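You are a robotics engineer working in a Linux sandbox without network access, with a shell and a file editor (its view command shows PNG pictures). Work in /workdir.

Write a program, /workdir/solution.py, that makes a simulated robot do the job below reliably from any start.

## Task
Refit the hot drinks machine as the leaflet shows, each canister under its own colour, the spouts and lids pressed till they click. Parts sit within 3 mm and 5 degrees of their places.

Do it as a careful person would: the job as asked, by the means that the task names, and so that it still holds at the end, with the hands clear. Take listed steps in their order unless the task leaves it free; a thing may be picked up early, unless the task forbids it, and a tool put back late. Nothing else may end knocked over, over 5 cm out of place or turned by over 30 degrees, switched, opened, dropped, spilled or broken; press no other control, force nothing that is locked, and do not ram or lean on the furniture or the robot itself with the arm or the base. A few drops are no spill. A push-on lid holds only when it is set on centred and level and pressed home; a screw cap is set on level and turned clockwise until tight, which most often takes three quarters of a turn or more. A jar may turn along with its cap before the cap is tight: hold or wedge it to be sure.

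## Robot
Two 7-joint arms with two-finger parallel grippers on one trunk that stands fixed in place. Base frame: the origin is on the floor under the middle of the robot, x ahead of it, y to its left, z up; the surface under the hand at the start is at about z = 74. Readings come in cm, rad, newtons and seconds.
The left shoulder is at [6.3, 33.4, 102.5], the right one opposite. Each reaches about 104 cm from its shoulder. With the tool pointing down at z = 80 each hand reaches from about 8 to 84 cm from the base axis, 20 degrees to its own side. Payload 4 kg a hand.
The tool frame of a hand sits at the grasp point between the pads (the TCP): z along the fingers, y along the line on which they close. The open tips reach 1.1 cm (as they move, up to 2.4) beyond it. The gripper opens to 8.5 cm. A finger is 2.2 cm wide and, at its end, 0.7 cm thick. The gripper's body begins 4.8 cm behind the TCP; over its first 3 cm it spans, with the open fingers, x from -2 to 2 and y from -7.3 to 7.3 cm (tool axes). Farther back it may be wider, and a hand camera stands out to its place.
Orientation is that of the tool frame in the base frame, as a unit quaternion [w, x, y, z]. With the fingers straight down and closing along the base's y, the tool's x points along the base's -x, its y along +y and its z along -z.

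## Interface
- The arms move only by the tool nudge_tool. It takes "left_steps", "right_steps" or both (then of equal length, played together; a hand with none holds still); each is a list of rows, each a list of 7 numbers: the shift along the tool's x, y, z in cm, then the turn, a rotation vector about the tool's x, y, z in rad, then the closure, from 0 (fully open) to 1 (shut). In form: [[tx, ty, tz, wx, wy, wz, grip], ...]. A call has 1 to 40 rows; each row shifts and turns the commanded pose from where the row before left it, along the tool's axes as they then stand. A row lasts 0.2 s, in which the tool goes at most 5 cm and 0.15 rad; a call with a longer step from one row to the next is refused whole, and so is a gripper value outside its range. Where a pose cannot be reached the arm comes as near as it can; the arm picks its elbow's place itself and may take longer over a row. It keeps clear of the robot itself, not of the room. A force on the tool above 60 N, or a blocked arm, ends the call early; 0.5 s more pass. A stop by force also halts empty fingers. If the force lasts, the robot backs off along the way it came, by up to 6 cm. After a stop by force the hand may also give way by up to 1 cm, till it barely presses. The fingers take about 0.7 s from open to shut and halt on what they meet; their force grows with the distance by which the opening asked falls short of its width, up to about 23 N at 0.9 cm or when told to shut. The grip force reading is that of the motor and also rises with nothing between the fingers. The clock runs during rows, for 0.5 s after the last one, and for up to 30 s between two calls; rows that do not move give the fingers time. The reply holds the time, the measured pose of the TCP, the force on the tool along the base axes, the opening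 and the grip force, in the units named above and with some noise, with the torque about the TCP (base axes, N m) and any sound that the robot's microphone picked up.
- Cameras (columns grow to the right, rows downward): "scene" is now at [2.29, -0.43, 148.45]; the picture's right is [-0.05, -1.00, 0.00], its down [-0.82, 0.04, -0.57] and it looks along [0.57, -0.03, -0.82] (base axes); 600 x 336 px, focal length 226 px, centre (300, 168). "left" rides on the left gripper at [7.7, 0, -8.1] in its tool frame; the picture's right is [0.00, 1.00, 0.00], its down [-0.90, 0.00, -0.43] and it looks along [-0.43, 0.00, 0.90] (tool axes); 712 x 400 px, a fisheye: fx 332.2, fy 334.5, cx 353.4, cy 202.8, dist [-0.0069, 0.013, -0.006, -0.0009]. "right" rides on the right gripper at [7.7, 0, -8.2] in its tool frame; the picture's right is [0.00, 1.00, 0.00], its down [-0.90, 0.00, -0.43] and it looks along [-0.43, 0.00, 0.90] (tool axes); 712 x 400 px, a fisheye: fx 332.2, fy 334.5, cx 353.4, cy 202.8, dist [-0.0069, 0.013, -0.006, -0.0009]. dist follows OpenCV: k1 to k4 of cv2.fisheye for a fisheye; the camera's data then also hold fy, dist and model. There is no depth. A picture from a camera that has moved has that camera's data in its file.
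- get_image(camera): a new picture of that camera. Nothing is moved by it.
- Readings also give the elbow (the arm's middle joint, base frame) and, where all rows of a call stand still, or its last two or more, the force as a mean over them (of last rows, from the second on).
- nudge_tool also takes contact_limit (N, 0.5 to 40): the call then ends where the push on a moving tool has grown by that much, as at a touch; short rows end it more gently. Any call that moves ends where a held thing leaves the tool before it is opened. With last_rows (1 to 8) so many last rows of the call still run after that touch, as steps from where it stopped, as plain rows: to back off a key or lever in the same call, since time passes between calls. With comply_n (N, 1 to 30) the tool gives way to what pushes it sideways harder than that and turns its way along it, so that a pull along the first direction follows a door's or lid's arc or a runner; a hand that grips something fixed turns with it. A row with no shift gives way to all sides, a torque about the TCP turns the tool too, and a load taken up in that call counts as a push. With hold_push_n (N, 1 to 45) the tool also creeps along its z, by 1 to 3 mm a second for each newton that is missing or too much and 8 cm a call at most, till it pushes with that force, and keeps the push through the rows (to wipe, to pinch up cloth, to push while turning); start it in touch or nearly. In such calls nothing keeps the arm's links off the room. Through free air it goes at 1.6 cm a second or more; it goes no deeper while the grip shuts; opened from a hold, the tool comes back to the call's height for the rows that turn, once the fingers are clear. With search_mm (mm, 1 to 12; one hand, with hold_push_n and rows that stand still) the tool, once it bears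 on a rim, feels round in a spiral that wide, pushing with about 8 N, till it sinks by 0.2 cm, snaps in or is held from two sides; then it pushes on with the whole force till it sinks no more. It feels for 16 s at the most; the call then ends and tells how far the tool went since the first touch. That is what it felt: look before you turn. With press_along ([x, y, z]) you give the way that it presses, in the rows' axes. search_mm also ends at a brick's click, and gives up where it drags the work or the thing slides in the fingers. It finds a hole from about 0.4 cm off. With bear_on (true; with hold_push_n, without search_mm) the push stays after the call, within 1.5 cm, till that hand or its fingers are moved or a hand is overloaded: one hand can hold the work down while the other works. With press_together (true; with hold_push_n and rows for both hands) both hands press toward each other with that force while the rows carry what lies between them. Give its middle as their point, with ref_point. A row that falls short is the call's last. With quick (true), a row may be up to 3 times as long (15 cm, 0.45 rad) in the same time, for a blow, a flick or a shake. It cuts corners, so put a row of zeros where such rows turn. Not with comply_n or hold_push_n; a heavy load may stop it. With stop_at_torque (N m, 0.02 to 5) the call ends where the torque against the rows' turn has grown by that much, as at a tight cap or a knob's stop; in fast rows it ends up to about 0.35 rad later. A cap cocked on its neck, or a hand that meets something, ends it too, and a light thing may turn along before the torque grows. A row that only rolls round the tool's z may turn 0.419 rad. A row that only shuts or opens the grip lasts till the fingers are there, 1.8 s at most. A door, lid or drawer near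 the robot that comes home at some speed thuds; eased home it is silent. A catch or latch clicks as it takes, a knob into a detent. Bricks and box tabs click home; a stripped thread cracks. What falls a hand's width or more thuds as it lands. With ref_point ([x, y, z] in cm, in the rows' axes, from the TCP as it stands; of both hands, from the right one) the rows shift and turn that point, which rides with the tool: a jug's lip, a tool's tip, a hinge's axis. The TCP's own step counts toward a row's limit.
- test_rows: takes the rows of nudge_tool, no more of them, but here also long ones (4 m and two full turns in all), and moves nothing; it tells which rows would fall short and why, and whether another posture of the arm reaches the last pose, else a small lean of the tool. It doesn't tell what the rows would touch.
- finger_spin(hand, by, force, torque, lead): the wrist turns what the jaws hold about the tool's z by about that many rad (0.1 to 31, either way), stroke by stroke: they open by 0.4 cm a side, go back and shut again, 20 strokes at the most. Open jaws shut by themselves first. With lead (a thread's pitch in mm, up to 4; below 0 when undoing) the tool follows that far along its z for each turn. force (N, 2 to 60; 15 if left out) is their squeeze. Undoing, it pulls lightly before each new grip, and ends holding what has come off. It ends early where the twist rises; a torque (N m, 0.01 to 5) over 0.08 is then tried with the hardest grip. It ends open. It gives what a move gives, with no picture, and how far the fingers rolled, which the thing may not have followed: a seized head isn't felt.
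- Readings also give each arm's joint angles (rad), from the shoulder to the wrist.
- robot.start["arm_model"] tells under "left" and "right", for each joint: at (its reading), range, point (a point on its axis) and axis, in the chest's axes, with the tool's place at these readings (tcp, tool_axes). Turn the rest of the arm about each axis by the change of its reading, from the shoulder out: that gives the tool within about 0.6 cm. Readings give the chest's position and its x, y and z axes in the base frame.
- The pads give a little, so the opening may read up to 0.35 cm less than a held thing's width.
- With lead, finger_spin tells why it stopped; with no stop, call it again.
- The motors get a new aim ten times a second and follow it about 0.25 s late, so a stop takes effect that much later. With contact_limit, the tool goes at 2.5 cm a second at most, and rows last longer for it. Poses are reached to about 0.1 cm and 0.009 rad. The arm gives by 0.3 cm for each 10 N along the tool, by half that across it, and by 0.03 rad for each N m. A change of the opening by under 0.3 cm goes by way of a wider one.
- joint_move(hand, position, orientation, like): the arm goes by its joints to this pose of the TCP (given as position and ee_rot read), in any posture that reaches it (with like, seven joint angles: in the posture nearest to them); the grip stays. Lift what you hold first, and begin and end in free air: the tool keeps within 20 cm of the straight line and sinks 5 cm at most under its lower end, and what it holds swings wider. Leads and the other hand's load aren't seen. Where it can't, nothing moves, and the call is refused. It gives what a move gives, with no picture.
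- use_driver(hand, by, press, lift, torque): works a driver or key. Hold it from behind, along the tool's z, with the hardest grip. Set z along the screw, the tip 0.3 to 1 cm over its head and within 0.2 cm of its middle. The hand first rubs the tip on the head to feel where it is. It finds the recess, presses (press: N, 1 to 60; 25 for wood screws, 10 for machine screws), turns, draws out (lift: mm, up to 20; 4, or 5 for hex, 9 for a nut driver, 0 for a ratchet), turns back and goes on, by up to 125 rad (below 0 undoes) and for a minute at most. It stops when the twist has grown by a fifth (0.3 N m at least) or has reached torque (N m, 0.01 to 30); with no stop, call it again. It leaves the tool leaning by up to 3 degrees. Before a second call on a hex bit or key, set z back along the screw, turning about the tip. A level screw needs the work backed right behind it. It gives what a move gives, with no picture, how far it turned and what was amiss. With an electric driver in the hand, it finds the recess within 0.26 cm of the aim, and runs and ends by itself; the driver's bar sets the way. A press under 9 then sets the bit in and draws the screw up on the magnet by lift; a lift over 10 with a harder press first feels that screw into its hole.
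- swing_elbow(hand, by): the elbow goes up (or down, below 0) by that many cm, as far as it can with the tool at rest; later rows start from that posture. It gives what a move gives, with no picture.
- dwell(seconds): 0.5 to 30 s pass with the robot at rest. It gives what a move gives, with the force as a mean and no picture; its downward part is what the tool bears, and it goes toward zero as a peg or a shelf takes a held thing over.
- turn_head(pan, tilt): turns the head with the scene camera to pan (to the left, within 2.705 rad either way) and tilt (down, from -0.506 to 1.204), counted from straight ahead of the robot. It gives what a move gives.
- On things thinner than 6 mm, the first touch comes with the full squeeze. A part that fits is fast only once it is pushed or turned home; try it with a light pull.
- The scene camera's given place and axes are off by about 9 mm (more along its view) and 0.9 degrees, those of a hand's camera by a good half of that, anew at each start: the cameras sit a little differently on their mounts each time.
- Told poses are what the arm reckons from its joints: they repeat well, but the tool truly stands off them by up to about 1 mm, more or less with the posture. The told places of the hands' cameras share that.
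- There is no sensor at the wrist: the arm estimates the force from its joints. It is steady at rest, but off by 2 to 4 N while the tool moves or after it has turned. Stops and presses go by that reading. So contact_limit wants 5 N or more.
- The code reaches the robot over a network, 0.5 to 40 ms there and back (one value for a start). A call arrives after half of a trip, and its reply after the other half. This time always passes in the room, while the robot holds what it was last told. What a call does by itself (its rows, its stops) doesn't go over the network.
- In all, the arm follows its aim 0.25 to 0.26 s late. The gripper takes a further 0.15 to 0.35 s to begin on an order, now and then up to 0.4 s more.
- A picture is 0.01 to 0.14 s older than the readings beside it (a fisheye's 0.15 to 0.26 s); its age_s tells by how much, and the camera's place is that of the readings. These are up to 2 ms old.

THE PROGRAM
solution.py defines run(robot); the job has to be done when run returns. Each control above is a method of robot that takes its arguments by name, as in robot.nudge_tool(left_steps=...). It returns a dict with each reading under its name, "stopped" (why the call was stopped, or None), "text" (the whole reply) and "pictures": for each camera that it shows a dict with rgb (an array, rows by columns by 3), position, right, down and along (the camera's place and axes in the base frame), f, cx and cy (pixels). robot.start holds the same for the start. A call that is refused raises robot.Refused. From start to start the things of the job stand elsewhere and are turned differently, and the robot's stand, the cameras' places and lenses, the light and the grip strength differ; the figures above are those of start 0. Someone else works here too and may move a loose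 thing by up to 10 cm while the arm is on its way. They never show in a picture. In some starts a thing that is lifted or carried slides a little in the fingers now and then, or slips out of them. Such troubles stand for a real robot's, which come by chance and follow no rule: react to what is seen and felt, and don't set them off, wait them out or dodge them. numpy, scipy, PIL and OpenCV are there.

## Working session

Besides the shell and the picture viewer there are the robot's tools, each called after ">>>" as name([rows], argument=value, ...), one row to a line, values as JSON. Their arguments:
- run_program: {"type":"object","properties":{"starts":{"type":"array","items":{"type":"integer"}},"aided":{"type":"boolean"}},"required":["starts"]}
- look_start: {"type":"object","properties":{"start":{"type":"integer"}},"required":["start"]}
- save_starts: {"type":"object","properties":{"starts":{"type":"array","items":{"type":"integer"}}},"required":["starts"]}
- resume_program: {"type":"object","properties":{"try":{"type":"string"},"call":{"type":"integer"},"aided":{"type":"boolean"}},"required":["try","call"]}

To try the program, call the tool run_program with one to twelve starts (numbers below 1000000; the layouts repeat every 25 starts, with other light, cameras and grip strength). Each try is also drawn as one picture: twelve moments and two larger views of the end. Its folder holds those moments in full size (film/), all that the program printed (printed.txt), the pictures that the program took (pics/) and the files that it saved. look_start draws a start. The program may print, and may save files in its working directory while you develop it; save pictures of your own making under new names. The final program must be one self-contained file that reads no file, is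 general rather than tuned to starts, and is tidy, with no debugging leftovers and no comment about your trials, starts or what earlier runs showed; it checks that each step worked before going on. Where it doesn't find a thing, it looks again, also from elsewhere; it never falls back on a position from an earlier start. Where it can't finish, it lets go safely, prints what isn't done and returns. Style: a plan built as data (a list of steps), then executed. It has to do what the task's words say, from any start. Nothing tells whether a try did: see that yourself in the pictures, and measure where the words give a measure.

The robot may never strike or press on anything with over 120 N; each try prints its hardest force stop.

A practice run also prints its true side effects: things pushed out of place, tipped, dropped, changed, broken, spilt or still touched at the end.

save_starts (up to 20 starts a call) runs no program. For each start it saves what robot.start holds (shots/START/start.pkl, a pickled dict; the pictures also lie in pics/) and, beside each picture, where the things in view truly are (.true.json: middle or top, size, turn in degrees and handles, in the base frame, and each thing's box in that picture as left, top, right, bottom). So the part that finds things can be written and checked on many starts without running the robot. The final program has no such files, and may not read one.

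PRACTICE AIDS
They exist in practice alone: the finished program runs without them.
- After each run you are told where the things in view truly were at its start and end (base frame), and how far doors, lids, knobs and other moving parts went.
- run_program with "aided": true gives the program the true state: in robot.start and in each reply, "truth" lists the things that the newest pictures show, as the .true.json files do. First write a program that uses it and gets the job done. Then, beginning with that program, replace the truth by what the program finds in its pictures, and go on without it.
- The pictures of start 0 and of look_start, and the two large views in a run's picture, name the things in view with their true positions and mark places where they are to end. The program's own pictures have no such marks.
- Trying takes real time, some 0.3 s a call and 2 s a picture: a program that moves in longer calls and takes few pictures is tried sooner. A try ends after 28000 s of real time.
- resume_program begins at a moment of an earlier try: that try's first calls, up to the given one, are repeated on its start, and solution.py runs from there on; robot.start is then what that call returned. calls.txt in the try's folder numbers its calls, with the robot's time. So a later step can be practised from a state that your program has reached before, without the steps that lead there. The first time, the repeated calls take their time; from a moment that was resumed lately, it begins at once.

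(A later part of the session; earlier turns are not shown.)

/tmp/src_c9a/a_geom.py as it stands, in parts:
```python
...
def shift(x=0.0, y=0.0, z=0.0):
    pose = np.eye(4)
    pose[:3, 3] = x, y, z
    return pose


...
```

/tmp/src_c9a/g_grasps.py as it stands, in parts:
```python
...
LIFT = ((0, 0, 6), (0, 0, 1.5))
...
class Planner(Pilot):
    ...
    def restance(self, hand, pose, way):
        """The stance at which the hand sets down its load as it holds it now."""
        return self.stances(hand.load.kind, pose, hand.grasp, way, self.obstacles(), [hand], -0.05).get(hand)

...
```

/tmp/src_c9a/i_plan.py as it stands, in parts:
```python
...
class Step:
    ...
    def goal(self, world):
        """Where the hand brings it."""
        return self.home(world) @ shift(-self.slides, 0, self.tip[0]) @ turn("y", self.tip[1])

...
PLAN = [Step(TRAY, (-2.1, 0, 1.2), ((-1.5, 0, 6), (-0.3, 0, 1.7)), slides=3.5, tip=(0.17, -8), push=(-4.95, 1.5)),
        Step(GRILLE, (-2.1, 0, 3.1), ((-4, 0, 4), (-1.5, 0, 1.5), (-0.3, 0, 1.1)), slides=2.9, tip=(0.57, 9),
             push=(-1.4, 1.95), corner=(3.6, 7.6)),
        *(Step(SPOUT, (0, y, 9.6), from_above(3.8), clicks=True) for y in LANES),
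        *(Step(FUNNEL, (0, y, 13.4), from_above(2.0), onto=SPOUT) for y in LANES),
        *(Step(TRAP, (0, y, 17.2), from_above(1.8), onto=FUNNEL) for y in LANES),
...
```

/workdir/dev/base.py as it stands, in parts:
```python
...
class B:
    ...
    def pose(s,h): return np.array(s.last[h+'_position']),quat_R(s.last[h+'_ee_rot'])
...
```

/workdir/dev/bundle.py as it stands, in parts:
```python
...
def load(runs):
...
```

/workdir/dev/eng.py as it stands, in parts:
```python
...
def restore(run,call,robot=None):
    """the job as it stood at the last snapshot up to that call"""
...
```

```bash
cd /workdir; cat src/e_world.py; sed -n 45,200p src/b_shapes.py
```

```text
# ---------------------------------------------------------------- what stands where

@dataclass(eq=False)
class Part:
    kind: Kind
    pose: np.ndarray = None  # None while it is held or not found
    step: object = None  # the step that it has completed
    pushes: int = 0  # since it was last set down
    trace: np.ndarray = None  # the place near which it has to be looked for again


class World:
    """The machine and the parts as last seen."""

    def __init__(self, hands, kinds):
        self.hands, self.machine, self.sightings = hands, None, []
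        self.parts = [Part(kind) for kind in kinds]
        self.room = room_shape()
        self.worktop = None  # the stretch of the table that is known to bear things

    def other(self, hand):
        return self.hands[1 - self.hands.index(hand)]

    @property
    def loose(self):
        return [part for part in self.parts if part.pose is not None and part.step is None]

    @property
    def table(self):
        return self.machine[2, 3]

    def bodies(self, *without):
        """The machine and the parts that are neither held nor lost, as (solids, pose)."""
        return [(MACHINE, self.machine)] + [(part.kind.solids, part.pose) for part in self.parts
                                            if part.pose is not None and part not in without]

    def find_machine(self, view):
        chart = Chart([view], (25, 90), (-80, 80), TABLE)
        for guess in chart.search(stencil(MACHINE, np.eye(4), ("black",)), np.arange(-42, 43, 6), 4):
            pose, share, count = refine(MACHINE, guess, [view], (1, 1, 1, 0.015, 0.015, 0.05),
                                        ((10, 7, 5), (4, 3, 2, 1.5)))
            if share > 0.65 and count > 80:
                self.machine = shift(*pose[:3, 3]) @ turn("z", yaw_of(pose))
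                return True
        return False

    def calibrate(self, view):
        """Adds a sighting of the machine, and finds its pose and the cameras' mounts from all so far."""
        pose, share, count = refine(MACHINE, self.machine, [view], (1, 1, 1, 0.012, 0.012, 0.02),
                                    ((14, 10, 7), (5, 4, 3), (2, 1.5, 1.5)))
        note("calibrate", view.hand.name, round(share, 2), count, np.round(untwist(inverse(self.machine) @ pose), 3))  # dev
        if share < 0.65 or count < 60:
            return
        centre = shift(2, 0, 12)
        self.sightings.append((view, inverse(view.pose) @ pose @ centre))

        def unpack(values):
            return shift(*values[:3]) @ turn("z", values[3]), dict(zip(self.hands, values[4:].reshape(2, 6)))

        def misfit(values):
            machine, mounts = unpack(values)
            errors = [untwist(inverse(machine @ centre) @ seen.tool @ seen.hand.told @ twist(mounts[seen.hand]) @ local)
                      / np.repeat([0.06, 0.003], 3) / max(1, np.linalg.norm(local[:3, 3]) / 30)
                      for seen, local in self.sightings]
            return np.r_[np.concatenate(errors), values[4:] / np.tile([0.5, 0.5, 0.9, 0.01, 0.01, 0.01], 2),
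                         (values[2] - TABLE) / 0.3]

        first = np.r_[self.machine[:3, 3], yaw_of(self.machine), np.concatenate([hand.mount for hand in self.hands])]
        self.machine, mounts = unpack(optimize.least_squares(misfit, first, loss="soft_l1", f_scale=2, x_scale="jac").x)
        for hand in self.hands:
            hand.mount = mounts[hand]

    def mark_out(self):
        """Learns from where the parts stand how far the table and the free space reach."""
        corners = [part.pose[:2, 3] for part in self.loose] + list(apply(self.machine, MACHINE[0].corners)[:, :2])
        self.worktop = ConvexHull(corners).equations
        points = [apply(inverse(self.machine) @ part.pose, part.kind.balls[:, :3]) for part in self.loose]
        self.room = room_shape(max([22.5] + [x + 0.3 - z / 2 for part in points for x, y, z in part if -40 < y < -11]))

    def has_room(self, kind, pose, *without):
        """Whether a part could be there: over the table, before the leaflet, and not in another thing."""
        nests = [part for part in self.parts if {part.kind, kind} == {SPOUT, HOLDER}]
        others = [part for part in self.parts if part.pose is not None and part not in (*without, *nests)]
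        middle = apply(inverse(self.machine) @ pose, [kind.hull.middle])
        return (middle[0, 0] > EDGE and self.room[-1].gap(middle)[0] > -2
                and clearance(carried(kind.balls, pose), self.bodies(*without, *nests))[0] > -0.5
                and not any(part.kind.encloses(inverse(part.pose) @ pose, kind)
                            or kind.encloses(inverse(pose) @ part.pose, part.kind) for part in others))

    def settle(self, kind, pose, views, *without):
        """The pose, near the given one, of a part that rests on something level; with its support."""
        if kind is SPOUT and pose[2, 2] > 0.999 and pose[2, 3] < self.table + 0.7:
            holders = [part for part in self.loose if part.kind is HOLDER]
            nested = any(HOLDER.encloses(inverse(holder.pose) @ pose, SPOUT) for holder in holders)
            pose = shift(*pose[:2, 3], self.table + 0.5 * nested)
        spreads = (0.6, 0.6, 0, 0, 0, 0.12 * (len(kind.yaws(pose)) > 1))
        guesses = [pose, pose @ turn("z", 180)] if kind in (TEA, COFFEE) and pose[2, 2] > 0.9 else [pose]
        fits = [refine(kind.solids, guess, views, spreads, ((8, 6), (4, 3, 2, 1.5)), self.bodies(*without))
                for guess in guesses]
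        return max(fits, key=lambda found: (found[1] - 0.5) * found[2] + 3 * (found is fits[0]))

    def perch(self, kind, pose, views):
        """The pose, near the given one, of a part that leans on something; with its support."""
        return refine(kind.solids, pose, views, (1, 1, 1, 0.25, 0.25, 0.25), ((16, 12, 9), (7, 5, 4), (3, 2, 1.5)),
                      self.bodies(), shift(*apply(pose, kind.hull.middle)))

    def candidates(self, kind, chart, views, tries, wanted):
        """Fits (merit, pose) at the likeliest places of the chart, until as many as wanted are beyond doubt."""
        raised = chart.table > self.table
        locate = self.perch if raised else self.settle
        for rest in kind.rests if kind is SPOUT or self.worktop is not None else [UPRIGHT]:
            paints = kind.paints if rest is UPRIGHT else (kind.solids[0].paint,)
            peaks = chart.search(stencil(kind.solids, rest, paints), kind.yaws(rest), 40)
            places = (place for place in peaks if raised or self.has_room(kind, place @ rest))
            turns = range(0, 360, 30) if kind is FUNNEL and rest is kind.rests[1] else (0,)
            certain = set()
            for place in itertools.islice(places, tries):
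                pose, share, count = max((locate(kind, place @ turn("z", yaw) @ rest, views) for yaw in turns),
                                         key=lambda found: found[1])
                if share > 0.62 + 4 / max(count, 1):
                    yield share - 12 / count + 0.05 * (rest is UPRIGHT and kind is not SPOUT), pose
                if share > 0.8:
                    certain.add(tuple(pose[:2, 3].round()))
                if len(certain) == wanted:
                    break

    def find_parts(self, parts, views, middle, reach, heights=()):
        """Looks for the parts within reach (x, y) of the middle: on the table, then at the heights over it."""
        xs, ys = np.c_[middle[:2] - reach, middle[:2] + reach]
        for bias, tries, height in ((4, 4, 0), (1, 16, 0), (4, 12, 0), *((2, 4, height) for height in heights)):
            missing = [part for part in parts if part.pose is None]
            if not missing:
                return
            chart = Chart(views, xs, ys, self.table + height, self.bodies(), bias)
            kinds = collections.Counter(part.kind for part in missing)
            found = [(merit, pose, kind) for kind in kinds
                     for merit, pose in self.candidates(kind, chart, views, tries, kinds[kind])]
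            for _, pose, kind in sorted(found, key=lambda candidate: -candidate[0]):
                part = next((part for part in missing if part.kind is kind and part.pose is None), None)
                if part and self.has_room(kind, pose):
                    part.pose = pose
                    note("found", kind.name, np.round(pose[:3, 3], 2), round(yaw_of(pose)), round(pose[2, 2], 1), round(_, 2), tries, height)  # dev
    return shift(x, y) @ turn("z", 90)


@dataclass(eq=False)
class Kind:
    """A sort of part. Its frame has the origin under its foot, and the machine's axes once it is fitted."""

    name: str
    solids: list
    paints: tuple  # those by which it is found
    folds: int  # how many turns about z leave it the same; 0 for a round part
    grips: tuple = ()
    rests: tuple = (UPRIGHT,)  # the ways in which it may lie on the table, the handiest first

    def balls(self):
        return skin(self.solids, 0.9)

    def hull(self):
        return Solid(np.concatenate([solid.corners for solid in self.solids]), spacing=99)

    def encloses(self, pose, other):
        """Whether the middle of another part, at that pose in this one's frame, lies within this one."""
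        return self.hull.gap(apply(pose, [other.hull.middle]))[0] < 0.3

    def symmetries(self):
        return np.array([turn("z", angle) for angle in np.arange(0, 360, 360 / (self.folds or 24))])

    def yaws(self, pose):
        """The turns on the table that make a difference."""
        folds = self.folds if abs(pose[2, 2]) > 0.95 else 1
        return np.arange(0, 360 / folds, 10) if folds else [0]

    def rested(self, pose, table):
        """The way of lying on the table that is nearest to the pose."""
        rest = max((rest @ symmetry for rest in self.rests for symmetry in self.symmetries),
                   key=lambda rest: rest[2, :3] @ pose[2, :3])
        level = pose @ inverse(rest)
        return shift(*level[:2, 3], table) @ turn("z", yaw_of(level)) @ rest

    def misfit(self, pose, seat):
        """How far (cm, degrees) a pose is from a seat."""
        distance, angle = min((apart(pose, seat @ symmetry) for symmetry in self.symmetries), key=lambda gap: gap[1])
        return distance, angle if self.folds else np.degrees(np.arccos(min(1, pose[:3, 2] @ seat[:3, 2])))


def tray_shape():
    deep, wide, high = (-3.94, 3.94), (-7.86, 7.86), (0.1, 2.56)
    solids = [box(deep, wide, (0.1, 0.4), "black")]
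    for side in (-1, 1):
        solids += [box(deep, (side * 6.9, side * 7.86), (0.1, 1.9), "black"),
                   box(deep, (side * 7.6, side * 7.86), high, "black"),
                   box((side * 3.68, side * 3.94), wide, high, "black")]
    return solids


def canister_kind(name, colour, level):
    ring = np.arange(16) * np.pi / 8
    outlet = [(x, 0.91 * np.cos(a), 1.53 + 0.91 * np.sin(a)) for x in (-4.94, -7.62) for a in ring]
    solids = [box((-4.94, 4.94), (-2.73, 2.73), (0.08, 2.42), colour), Solid(outlet, colour, 0.2),
              box((-4.74, 4.74), (-2.54, 2.54), (level - 0.1, level), "powder")]
    for side in (-1, 1):
        solids += [box((side * 4.75, side * 4.9), (-2.72, 2.72), (2.42, 10.5), "steel"),
                   box((-4.9, 4.9), (side * 2.55, side * 2.72), (2.42, 10.5), "steel")]
    grips = [Grip(5.6, (7, 10.45), 2, shift(x), abs(x) / 3) for x in (0, -2.5, 2.5)]
    grips += [Grip(0.2, (7.6, 10.45), 2, crosswise(x, y), 2.5 + abs(y), y != 0)
              for x in (-4.87, 4.87) for y in (0, -0.9, 0.9)]
    grips += [Grip(1.85, (-0.9, 0.5), 1, shift(-6.6, 0, 1.53) @ turn("x", side * 90), 4, True) for side in (-1, 1)]
    rests = (UPRIGHT, *(shift(0, side * 5.25, 2.8) @ turn("x", side * 90) for side in (-1, 1)),
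             shift(-5.25, 0, 5) @ turn("y", 90))
    return Kind(name, solids, (colour, "powder"), 1, grips, rests)


TRAY = Kind("drip tray", tray_shape(), ("black",), 2, [Grip(0.3, (0.3, 2.55), 2, crosswise(-3.85))])
GRILLE = Kind("grille", [box((-3.54, 3.54), (-7.57, 7.57), (0, 0.39), "steel"),
                         box((-1.33, 1.33), (-0.47, 0.47), (0.39, 1.92), "black", 0.3)], ("steel", "black"), 2,
              [Grip(1.0, (0.4, 1.95), 1.3)])
SPOUT = Kind("spout", [lathe([(1.56, 2.82), (1.56, 4.48)], "black"),
                       lathe([(0.43, 0), (0.71, 0.83), (0.71, 2.82)], "black", sides=12)], ("black",), 0,
             [Grip(3.2, (2.85, 4.5)), Grip(1.45, (0.85, 2.7), dislike=1)],
             (UPRIGHT, shift(-3.2, 0, 1.6) @ turn("y", 90), shift(0, 0, 4.6) @ turn("y", 180)))
FUNNEL = Kind("funnel", [lathe([(2.0, 0), (2.0, 1.23)], "steel"), lathe([(2.53, 4.3), (2.53, 4.39)], "shade"),
                         lathe([(2.06, 1.23), (2.8, 2.64), (2.81, 4.37)], "steel")], ("shade",), 0,
              [Grip(5.65, (2.8, 4.4)), Grip(4.05, (0, 1.2), dislike=1, for_fallen=True)],
              (UPRIGHT, shift(-2.2, 0, 1.93) @ turn("y", 73), shift(0, 0, 4.4) @ turn("y", 180)))
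TRAP = Kind("steam trap", [lathe([(2.82, 0.67), (2.82, 1.79)], "blue"), lathe([(2.5, 0.1), (2.5, 0.67)], "blue"),
                           lathe([(1.45, 1.75), (1.45, 1.81)])], ("blue",), 0,
            [Grip(5.7, (0.65, 1.8))], (UPRIGHT, shift(0, 0, 1.8) @ turn("y", 180)))
TEA = canister_kind("tea canister", "green", 7.5)
COFFEE = canister_kind("coffee canister", "red", 5.88)
CHUTE = Kind("chute", [lathe([(1.32, 0.04), (1.65, 0.86), (1.65, 4.11), (1.42, 4.33)], "yellow"),
                       box((0, 3.98), (-1.35, 1.35), (3.94, 4.14), "yellow"),
                       *(box((0, 3.98), (side * 1.15, side * 1.35), (1.83, 4.14), "yellow") for side in (-1, 1))],
             ("yellow",), 1, [Grip(3.4, (1, 4.1)), Grip(5.65, (1.9, 4.1), 1, crosswise(1.15), 1.5)],
             (UPRIGHT, shift(-2.2, 0, 4) @ turn("y", 90), shift(2.2, 0, 1.65) @ turn("y", -90),
              shift(0, 0, 4.36) @ turn("y", 180), shift(-1, 0, 0.75) @ turn("y", 34),
              *(shift(0, side * 2.2, 1.65) @ turn("x", side * 90) @ turn("z", side * -4) for side in (-1, 1))))
LID = Kind("lid", [box((-5.04, 5.04), (-2.86, 2.86), (0.52, 1.0), "black"),
                   box((-4.6, 4.6), (-2.4, 2.4), (0, 0.52), "black"),
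                   box((-2.16, 2.16), (-0.65, 0.65), (1.0, 2.42), "black")], ("black",), 2,
           [Grip(1.4, (1.0, 2.45), 2), Grip(4.4, (1.0, 2.45), 0.5, crosswise(), 1.5)])
HOLDER = Kind("spout holder", [box((-2.31, 2.31), (-6.75, 6.75), (0, 0.26), "teal"),
                               *(lathe([(1.33, 0.26), (1.33, 3.28)], "teal", (0, y)) for y in (-4.5, 4.5))],
              ("teal",), 2)

# ---------------------------------------------------------------- the hand, in the tool frame

CAMERA = np.array([7.7, 0.0, -8.1])
WIDEST = 8.5
HAND_BODY = [box((-2, 2), (-4.2, 4.2), (-8.5, -4.7)), lathe([(3.2, -8), (3.8, -10), (3.8, -14)], sides=12),
             box((-5.5, -3.2), (-2, 2), (-12, -8)), box((6.4, 9.9), (-1.7, 1.7), (-11.8, -7.9)),
             box((3, 8), (-1.2, 1.2), (-14, -10.5)), box((-4, 8.5), (-4.7, 4.7), (-21, -14))]
HAND_BULK = np.array([(0, 0, -2, 5), (0, 0, -8, 7.5), (6, 0, -12, 5), (2, 0, -17, 7), (0, 0, -24, 5.5)], float)


def fingertip(opening):
    """How far the fingertips reach beyond the TCP."""
    return np.sqrt(5.75 ** 2 - (opening / 2 - 0.57) ** 2) - 3.3


@functools.lru_cache(maxsize=None)
def gripper(opening):
    """Pads, finger roots and linkages, with the jaws that wide."""
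    half, tip = opening / 2, fingertip(opening)
    crank = np.arcsin(3.7 / 5.75) - np.arcsin((half - 0.57) / 5.75) - 0.12
    out, back = 3.06 + 3.17 * np.cos(crank), -8.35 + 3.17 * np.sin(crank)
    pieces = ((1.1, [(half, tip), (half + 0.75, tip), (half + 1.5, tip - 2.4), (half + 1.5, tip - 3.8),
                     (half, tip - 3.8)]),
              (1.45, [(half + 0.2, tip - 3.7), (half + 1.6, tip - 3.4), (half + 3.2, tip - 4.7),
                      (half + 3.0, tip - 5.7), (half + 0.2, tip - 5.0)]),
              (2.0, [(half + 0.1, tip - 4.1), (half + 1.3, tip - 3.9), (half + 3.2, tip - 5.0),
                     (out + 1.0, back + 0.6), (out + 0.8, back - 0.9), (3.0, -9.4), (0.6, -7.6)]))
    return [Solid([(x, side * y, z) for x in (-width, width) for y, z in outline], spacing=2)
            for width, outline in pieces for side in (-1, 1)]


@functools.lru_cache(maxsize=None)
def hand_balls(opening):
    """The whole hand up to the wrist as balls; the bulky pieces get a margin."""
    pieces = gripper(opening)
    wrist = [(0, 0, z, 5.5) for z in (-22, -25, -28, -31)]
    return np.r_[skin(pieces[:2], 0.8), skin(pieces[2:], 1.3, 0.1), skin(HAND_BODY[:3], 1.3, 0.15),
                 skin(HAND_BODY[3:], 2.0, 0.5), wrist]


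def room_shape(leaflet=22.5):
    """The table, the wall, the neighbouring jobs and the leaflet that leans back from its foot (machine's frame)."""
    side = ((leaflet, 0), (leaflet + 14.5, 29), (60, 29), (60, 0))
    return [box((-150, 150), (-150, 150), (-10, 0), spacing=99), box((40, 60), (-150, 150), (0, 150), spacing=99),
            box((-40, 60), (50, 150), (0, 24), spacing=99), box((-40, 60), (-150, -55), (0, 6), spacing=99),
            Solid([(x, y, z) for x, z in side for y in (-150, -10)], spacing=99)]


UNSEEN = [box((-40, 60), (-150, 150), (0, 12), spacing=99)]
```

```bash
cd /workdir; ls start0/pics shots | head -50; python3 -c "
import json,glob
for f in glob.glob('shots/0/**/*.true.json',recursive=True)[:3]:
    d=json.load(open(f)); print(f); print(json.dumps(d)[:1500])
"
```

```text
shots:
0
1
10
11
12
13
14
15
16
17
18
19
2
20
21
22
23
24
3
4
5
6
7
8
9

start0/pics:
000_left.json
000_left.png
000_right.json
000_right.png
000_scene.json
000_scene.png
shots/0/pics/000_scene.true.json
{"time_s": 0.0, "things": [{"name": "mixing funnel", "centre": [56.1, -19.3, 76.2], "size": [5.7, 5.5, 4.4], "yaw": -81.0, "tilt": 0, "foot_top_z": [74.0, 78.4], "box": [331, 153, 345, 169]}, {"name": "steam trap", "centre": [47.0, -14.6, 74.9], "size": [5.8, 5.6, 1.8], "yaw": -129.0, "tilt": 0, "foot_top_z": [74.0, 75.8], "box": [321, 176, 336, 190]}, {"name": "tea canister", "centre": [63.7, 20.4, 79.2], "size": [5.6, 12.7, 10.5], "yaw": 73.0, "tilt": 0, "foot_top_z": [74.0, 84.5], "box": [224, 131, 251, 166]}, {"name": "powder chute", "centre": [39.2, 8.8, 76.2], "size": [3.4, 5.7, 4.4], "yaw": 141.0, "tilt": 0, "foot_top_z": [74.0, 78.4], "box": [260, 194, 276, 210]}, {"name": "mixing funnel", "centre": [56.7, -28.2, 76.2], "size": [5.7, 5.5, 4.4], "yaw": -84.0, "tilt":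 0, "foot_top_z": [74.0, 78.4], "box": [352, 151, 367, 167]}, {"name": "steam trap", "centre": [47.2, -30.9, 74.9], "size": [5.8, 5.6, 1.8], "yaw": -86.0, "tilt": 0, "foot_top_z": [74.0, 75.8], "box": [362, 174, 378, 187]}, {"name": "coffee canister", "centre": [46.9, 16.7, 79.2], "size": [5.6, 12.7, 10.5], "yaw": 92.0, "tilt": 0, "foot_top_z": [74.0, 84.5], "box": [233, 165, 256, 204]}, {"name": "powder chute", "centre": [52.6, 30.2, 76.2], "size": [3.4, 5.7, 4.4], "yaw": -3.0, "tilt": 0, "foot_top_z": [74.0, 78.4], "box": [204, 168, 222, 181]}, {"name": "drip tray", "centre": [37.2, -23.9, 75.3], "size": [16.0, 8.0, 2.6], "yaw": -88.0, "tilt": 0, "foot_top_z": [74.0, 76.6], "box": [334, 191, 383, 217]}, {
shots/0/pics/000_right.true.json
{"time_s": 0.0, "things": [{"name": "mixing funnel", "centre": [56.1, -19.3, 76.2], "size": [5.7, 5.5, 4.4], "yaw": -81.0, "tilt": 0, "foot_top_z": [74.0, 78.4], "box": [325, 210, 356, 244]}, {"name": "steam trap", "centre": [47.0, -14.6, 74.9], "size": [5.8, 5.6, 1.8], "yaw": -129.0, "tilt": 0, "foot_top_z": [74.0, 75.8], "box": [350, 163, 383, 194]}, {"name": "tea canister", "centre": [63.7, 20.4, 79.2], "size": [5.6, 12.7, 10.5], "yaw": 73.0, "tilt": 0, "foot_top_z": [74.0, 84.5], "box": [507, 222, 568, 297]}, {"name": "powder chute", "centre": [39.2, 8.8, 76.2], "size": [3.4, 5.7, 4.4], "yaw": 141.0, "tilt": 0, "foot_top_z": [74.0, 78.4], "box": [483, 124, 516, 158]}, {"name": "mixing funnel", "centre": [56.7, -28.2, 76.2], "size": [5.7, 5.5, 4.4], "yaw": -84.0, "tilt": 0, "foot_top_z": [74.0, 78.4], "box": [278, 213, 309, 247]}, {"name": "steam trap", "centre": [47.2, -30.9, 74.9], "size": [5.8, 5.6, 1.8], "yaw": -86.0, "tilt": 0, "foot_top_z": [74.0, 75.8], "box": [261, 163, 294, 196]}, {"name": "coffee canister", "centre": [46.9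, 16.7, 79.2], "size": [5.6, 12.7, 10.5], "yaw": 92.0, "tilt": 0, "foot_top_z": [74.0, 84.5], "box": [508, 145, 570, 221]}, {"name": "powder chute", "centre": [52.6, 30.2, 76.2], "size": [3.4, 5.7, 4.4], "yaw": -3.0, "tilt": 0, "foot_top_z": [74.0, 78.4], "box": [560, 198, 590, 220]}, {"name": "drip tray", "centre": [37.2, -23.9, 75.3], "size": [16.0, 8.0, 2.6], "yaw": -88.0, "tilt": 0, "foot_top_z": [74.0, 76.6], "box": [262, 97, 361, 151]}, {"
shots/0/pics/000_left.true.json
{"time_s": 0.0, "things": [{"name": "mixing funnel", "centre": [56.1, -19.3, 76.2], "size": [5.7, 5.5, 4.4], "yaw": -81.0, "tilt": 0, "foot_top_z": [74.0, 78.4], "box": [189, 204, 222, 239]}, {"name": "steam trap", "centre": [47.0, -14.6, 74.9], "size": [5.8, 5.6, 1.8], "yaw": -129.0, "tilt": 0, "foot_top_z": [74.0, 75.8], "box": [208, 153, 240, 187]}, {"name": "tea canister", "centre": [63.7, 20.4, 79.2], "size": [5.6, 12.7, 10.5], "yaw": 73.0, "tilt": 0, "foot_top_z": [74.0, 84.5], "box": [398, 219, 459, 304]}, {"name": "powder chute", "centre": [39.2, 8.8, 76.2], "size": [3.4, 5.7, 4.4], "yaw": 141.0, "tilt": 0, "foot_top_z": [74.0, 78.4], "box": [339, 104, 377, 142]}, {"name": "mixing funnel", "centre": [56.7, -28.2, 76.2], "size": [5.7, 5.5, 4.4], "yaw": -84.0, "tilt": 0, "foot_top_z": [74.0, 78.4], "box": [151, 207, 183, 241]}, {"name": "steam trap", "centre": [47.2, -30.9, 74.9], "size": [5.8, 5.6, 1.8], "yaw": -86.0, "tilt": 0, "foot_top_z": [74.0, 75.8], "box": [136, 158, 164, 190]}, {"name": "coffee canister", "centre": [46.9, 16.7, 79.2], "size": [5.6, 12.7, 10.5], "yaw": 92.0, "tilt": 0, "foot_top_z": [74.0, 84.5], "box": [388, 128, 438, 215]}, {"name": "powder chute", "centre": [52.6, 30.2, 76.2], "size": [3.4, 5.7, 4.4], "yaw": -3.0, "tilt": 0, "foot_top_z": [74.0, 78.4], "box": [462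, 190, 499, 216]}, {"name": "drip tray", "centre": [37.2, -23.9, 75.3], "size": [16.0, 8.0, 2.6], "yaw": -88.0, "tilt": 0, "foot_top_z": [74.0, 76.6], "box": [124, 89, 218, 149]}, {"
```

View /workdir/runs/019_start100/film.png

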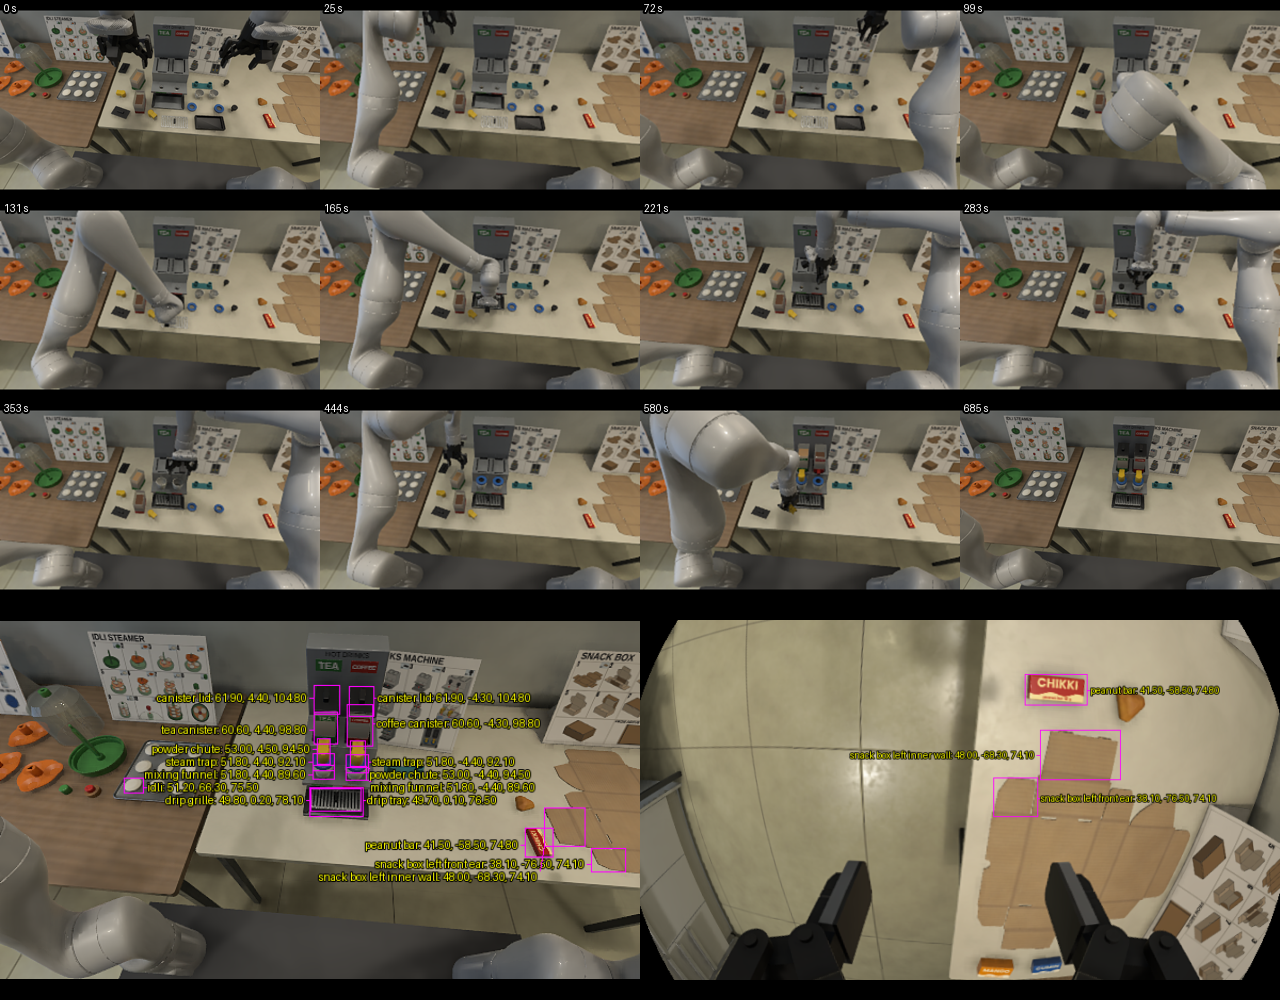

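```bash
cd /workdir; sed -n 1,44p src/b_shapes.py; for d in runs/019_*; do echo "== $d"; awk '/move grille/{p=1} p&&/aim|tuck|touch|pushed|move grille/{print} /inspect grille/{p=0}' $d/notes.txt | cut -c1-110 | tail -5; done
```

```text
# ---------------------------------------------------------------- the machine and its parts

LANE = 4.4
EDGE = -21.0  # of the table, in front of the machine
UPRIGHT = np.eye(4)


def machine_shape():
    """Origin on the table between the two holes of the shelf, x into the machine, y to the left."""
    wide = (-9.98, 9.98)
    solids = [box((-6.82, 4.35), wide, (0, 1.08), "case", 1), box((4.35, 17.0), wide, (0, 19.4), "case", 1),
              box((-3.24, 4.35), wide, (11.19, 12.4), "case", 1), box((17.0, 24.1), wide, (0, 38.95), "case", 1),
              box((1.9, 4.35), (-8.68, 8.68), (1.24, 2.28), "black")]
    for side, colour in ((1, "green"), (-1, "red")):
        lane = side * LANE
        rail = ((-6.6, 9.88), (-6.6, 8.55), (-5.31, 8.13), (1.9, 8.13), (1.9, 9.88))
        guide = ((2.93, 19.6), (2.93, 20.26), (3.17, 20.63), (3.49, 20.63), (3.49, 19.6))
        stop = ((15.32, 19.6), (15.32, 20.26), (15.54, 20.63), (15.7, 20.63), (15.7, 19.6))
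        solids += [Solid([(x, side * y, z) for x, y in rail for z in (1.24, 2.36)], "black"),
                   box((-3.29, -3.14), (side * 1.43, side * 7.37), (11.38, 12.22), colour),
                   lathe([(1.46, 12.3), (1.46, 12.44)], "steel", (0, lane)),
                   box((4.6, 5.0), (lane - 2.38, lane + 2.38), (19.6, 19.97), "black"),
                   Solid([(x, lane + y, z) for x, z in stop for y in (-2.38, 2.38)], "black")]
        solids += [Solid([(x, lane + way * y, z) for y, z in guide for x in (5.73, 14.67)], "black")
                   for way in (-1, 1)]
    return solids


MACHINE = machine_shape()


@dataclass(eq=False)
class Grip:
    """Two opposite faces by which a part can be held. In their frame, the fingers close along y."""

    width: float
    heights: tuple
    half_length: float = 0.05
    frame: np.ndarray = None
    dislike: float = 0.0
    for_fallen: bool = False  # used only on a part that has fallen over


def crosswise(x=0.0, y=0.0):
== runs/019_start100
 136 #68 move grille left True 1.7 0/24 0/15 1.0 3.0 3.0
 155 #83 aim [ 0.02 -0.   -0.09] [0.04 0.04]
 162 #86 tuck 0.29 [-0.1 -2.4  0.1]
 164 #87 touch [ 0.01 -0.06  0.03] [-1.3 -0.5  1.2] False
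 180 #95 pushed [ 0.18 -0.    0.02] [-1.1  1.5 -0.2]
== runs/019_start101
 167 #81 move grille right True 1.9 -3/24 0/15 1.0 3.0 3.0
 203 #100 aim [ 0.01 -0.09 -0.06] [0.07 0.18]
 210 #103 tuck -0.33 [0.2 4.2 0. ]
 212 #104 touch [-0.02  0.13  0.03] [0.  1.8 0.7] False
 225 #111 pushed [0.4  0.07 0.07] [ 0.2  0.8 -0.1]
== runs/019_start102
 122 #66 move grille right True 2.1 -6/24 0/15 1.0 3.0 3.0
 143 #82 aim [ 0.05 -0.05 -0.04] [0.03 0.03]
 151 #85 tuck -0.29 [-0.5  4.8  0.4]
 152 #86 touch [0.03 0.1  0.05] [0.1 1.1 0.3] False
 166 #93 pushed [0.43 0.04 0.07] [-6.2 -0.9  3.7]
== runs/019_start103
 208 #99 move grille left True 3.5 5/-24 179/-14 1.0 3.0 3.0
 231 #113 aim [-0.06  0.05 -0.05] [0.14 0.06]
 238 #116 tuck 0.21 [ 0.5 -5.6  0.2]
 239 #117 touch [ 0.04 -0.02  0.13] [-0.5 -1.8 -0.6] False
 265 #127 pushed [0.6  0.06 0.26] [-4.5 -0.9  2.5]
== runs/019_start110
 136 #70 move grille right True 2.1 -7/24 0/15 1.0 3.0 3.0
 158 #86 aim [ 0.07 -0.1   0.06] [0.01 0.17]
 165 #89 tuck -0.18 [ 0.8  3.7 -0.9]
 166 #90 touch [ 0.06  0.03 -0.  ] [-1.8  0.5  1.3] False
 179 #97 pushed [0.36 0.06 0.17] [-1.7  1.5  0.2]
== runs/019_start111
 138 #69 move grille left True 1.9 -4/24 0/15 1.0 3.0 3.0
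 159 #85 aim [-0.03 -0.01 -0.02] [0.01 0.17]
 166 #88 tuck 0.33 [ 2.  -4.8  1. ]
 168 #89 touch [ 0.03 -0.09  0.01] [-2.  -0.8 -0.1] False
 181 #96 pushed [ 0.27 -0.08  0.08] [-0.6 -0.4  2.2]
== runs/019_start112
 138 #71 move grille left True 1.9 3/24 0/15 1.0 3.0 3.0
 157 #85 aim [0.07 0.02 0.02] [0.03 0.13]
 164 #88 tuck 0.25 [ 0.7 -2.6 -0.1]
 166 #89 touch [ 0.04 -0.    0.05] [ 0.7 -2.1  0.8] False
 179 #96 pushed [ 0.37 -0.04  0.12] [ 0.1  0.5 -0.8]
== runs/019_start113
 121 #64 move grille right True 1.8 -1/24 0/15 1.0 3.0 3.0
 139 #79 aim [-0.09 -0.03 -0.02] [0.04 0.31]
 146 #82 tuck -0.26 [-1.4  5.2  0.7]
 147 #83 touch [ 0.04  0.12 -0.01] [ 0.6  0.9 -0.1] False
 160 #90 pushed [0.22 0.12 0.15] [-2.1 -2.3  1. ]
== runs/019_start114
 137 #68 move grille left True 1.7 3/24 0/15 1.0 3.0 3.0
 159 #84 aim [-0.21 -0.02  0.02] [0.01 0.36]
 166 #87 tuck 0.32 [-0.5 -3.2  0.6]
 168 #88 touch [ 0.05 -0.06  0.01] [-0.2 -0.4 -0.4] False
 181 #95 pushed [0.19 0.04 0.09] [-0.6 -0.1 -1.3]
== runs/019_start115
 124 #64 move grille left True 1.7 4/24 0/15 1.0 3.0 3.0
 165 #85 aim [ 0.07 -0.1  -0.02] [0.07 0.09]
 173 #88 tuck 0.42 [-0.9 -5.9  0.6]
 174 #89 touch [ 0.02 -0.21  0.02] [ 0.9 -1.6  0.3] False
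 202 #99 pushed [ 0.37 -0.01  0.18] [-0.1  0.2 -0.5]
== runs/019_start119
 218 #106 move grille left True 1.7 1/24 0/15 1.0 3.0 3.0
 257 #126 aim [-0.03 -0.05  0.02] [0.01 0.12]
 264 #129 tuck 0.24 [-0.8 -0.4  0.7]
 265 #130 touch [-0.01 -0.    0.01] [-0.5 -0.3 -0.6] False
 293 #140 pushed [0.13 0.08 0.12] [-1.1 -0.3  0.5]
== runs/019_start121
 128 #66 move grille left True 1.7 6/24 0/15 1.0 3.0 3.0
 170 #87 aim [ 0.02  0.03 -0.04] [0.03 0.15]
 176 #90 tuck 0.11 [-1.  -0.5 -0.1]
 178 #91 touch [-0.06 -0.02 -0.02] [-2.6 -0.2 -1.1] False
 204 #101 pushed [ 0.35 -0.05  0.2 ] [-0.4  2.6 -1.4]
```

```bash
cd /workdir; grep -n "def restore" -A22 dev/plantest.py; cat > dev/t6.py <<'EOF'
from plantest import *
J=restore('019_start112',253); W,P=J.world,J.planner
hand=[h for h in J.hands if h.load][0]; part=hand.load
print(np.round(hand.grasp.tool,2))
spots=list(itertools.islice(P.spots(part,hand.pose[:3,3]),40)); print(len(spots))
for rise in (0,0.4,0.8,1.2):
    print(rise,[P.restance(hand,shift(0,0,rise)@s,LIFT) is not None for s in spots])
step=PLAN[6]; print(P.restance(hand,step.goal(W),step.way))
EOF
dev/py t6.py
```

```text
[[-1.   -0.01 -0.03  0.1 ]
 [-0.01  1.    0.    0.01]
 [ 0.03  0.   -1.    1.84]
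 [ 0.    0.    0.    1.  ]]
6
0 [False, False, False, False, False, False]
0.4 [True, True, True, False, True, False]
0.8 [True, True, True, False, True, False]
1.2 [True, True, True, False, True, False]
Stance(hand=<eng.Hand object at 0x7efd7cd14b90>, grasp=Grasp(tool=array([[-0.999, -0.006, -0.033,  0.098],
       [-0.006,  1.   ,  0.003,  0.007],
       [ 0.033,  0.003, -0.999,  1.84 ],
       [ 0.   ,  0.   ,  0.   ,  1.   ]]), point=array([0. , 0. , 1.3]), width=5.7, cost=0.0), tool=array([[ 0.87 , -0.492,  0.027, 51.78 ],
       [-0.492, -0.87 , -0.019, -0.475],
       [ 0.033,  0.003, -0.999, 93.081],
       [ 0.   ,  0.   ,  0.   ,  1.   ]]), way=array([[[ 0.87 , -0.492,  0.027, 51.78 ],
        [-0.492, -0.87 , -0.019, -0.475],
        [ 0.033,  0.003, -0.999, 98.881],
        [ 0.   ,  0.   ,  0.   ,  1.   ]],

       [[ 0.87 , -0.492,  0.027, 51.78 ],
        [-0.492, -0.87 , -0.019, -0.475],
        [ 0.033,  0.003, -0.999, 94.881],
        [ 0.   ,  0.   ,  0.   ,  1.   ]]]), opening=np.float64(7.7), joints=array([ 0.634,  0.638,  0.004,  1.14 ,  0.029,  1.353, -1.152]), cost=np.float64(0.4088988537244609))
```

```bash
cd /workdir; cat dev/drop2.py; cat dev/sub.py; cat dev/plantest.py | head -70
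```

```text
# ---- practice harness: lets parts fall on their way
_follow, _seen, _rng = Hand.follow, set(), None
def _dropping(hand, poses, rest=2, **guards):
    global _rng
    if _rng is None: _rng = np.random.default_rng(int(abs(hand.robot.start['left_position'][0] * 1000 + hand.robot.start['right_position'][1] * 77)) + SEED)
    poses = list(poses)
    if hand.load and not guards and len(poses) > 8 and hand.load not in _seen:
        _seen.add(hand.load)
        if _rng.random() < CHANCE.get(hand.load.kind.name, 0.4):
            k = int(_rng.uniform(0, 0.6) * len(poses))
            _follow(hand, poses[:k + 1], 0)
            held = hand.pose @ inverse(hand.grasp.tool)
            note('DROP', hand.load.kind.name, np.round(held[:3, 3], 1), 'up %.2f' % held[2, 2])
            hand.set_jaws(min(WIDEST, hand.grasp.width + 2)); _follow(hand, [], 3); hand.set_jaws(0)
            return 'the held thing left the tool'
    return _follow(hand, poses, rest, **guards)
Hand.follow = _dropping
SEED = 0
CHANCE = {'drip tray': 0.25, 'grille': 0.3, 'tea canister': 0.5, 'coffee canister': 0.5, 'spout': 0.25}
def sub(p,a,b):
    p=p if p.startswith('/') else __import__('glob').glob(f'/workdir/src/{p}_*.py')[0]
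    s=open(p).read(); assert a in s,(p,a); open(p,'w').write(s.replace(a,b))
def between(p,a,b,new):
    p=p if p.startswith('/') else __import__('glob').glob(f'/workdir/src/{p}_*.py')[0]
    s=open(p).read(); i=s.index(a); j=s.index(b,i+1) if b else len(s); open(p,'w').write(s[:i]+new+s[j:])
from eng import *
import time
M=pickle.load(open('machines.pkl','rb'))
def trueworld(s):
    start=pickle.load(open(f'/workdir/shots/{s}/start.pkl','rb')); K=Kin(start); hands=[Hand(K,h) for h in HANDS]
    T=[truepose(t) for t in shottruth(s)]; W=World(hands,[k for k,p in T]); W.machine=shift(*M[s])
    for part,(k,p) in zip(W.parts,T): part.pose=p
    W.mark_out()
    return W
def desc(st): return '%d/%d'%(heading_of(st.tool),np.degrees(np.arctan2(-st.tool[2,0],-st.tool[2,2])))
def run1(s):
    W=trueworld(s); P=Planner(W); out=[f'{s}:']; t0=time.time()
    for step in PLAN:
        for k in range(4):
            parts=[p for p in W.loose if p.kind is step.kind]; t=time.time()
            m=P.plan(parts,step)
            if m is None: out.append(f'FAIL({step.kind.name})'); parts[0].pose=step.goal(W); parts[0].step=step; break
            m.part.pose=m.place.part
            if VERBOSE or m.cost>4.5 or not m.final or time.time()-t>10: out.append(f"{'' if m.final else 'ASIDE '}{m.part.kind.name[:5]} {m.pick.hand.name[0]} {desc(m.pick)}>{desc(m.place)} w{m.pick.grasp.width} g{m.pick.grasp.cost:.1f} c{m.cost:.1f} {time.time()-t:.0f}s;")
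            if m.final: m.part.step=step; m.part.pose=m.part.pose if not step.slides else W.machine@shift(*step.seat); break
    return ' '.join(out)+f' [{time.time()-t0:.0f}s]'
VERBOSE='-v' in sys.argv
if __name__=='__main__':
    from multiprocessing import Pool
    for o in Pool(2).imap(run1,[int(a) for a in sys.argv[1:] if a!='-v'] or range(25)): print(o,flush=True)
```

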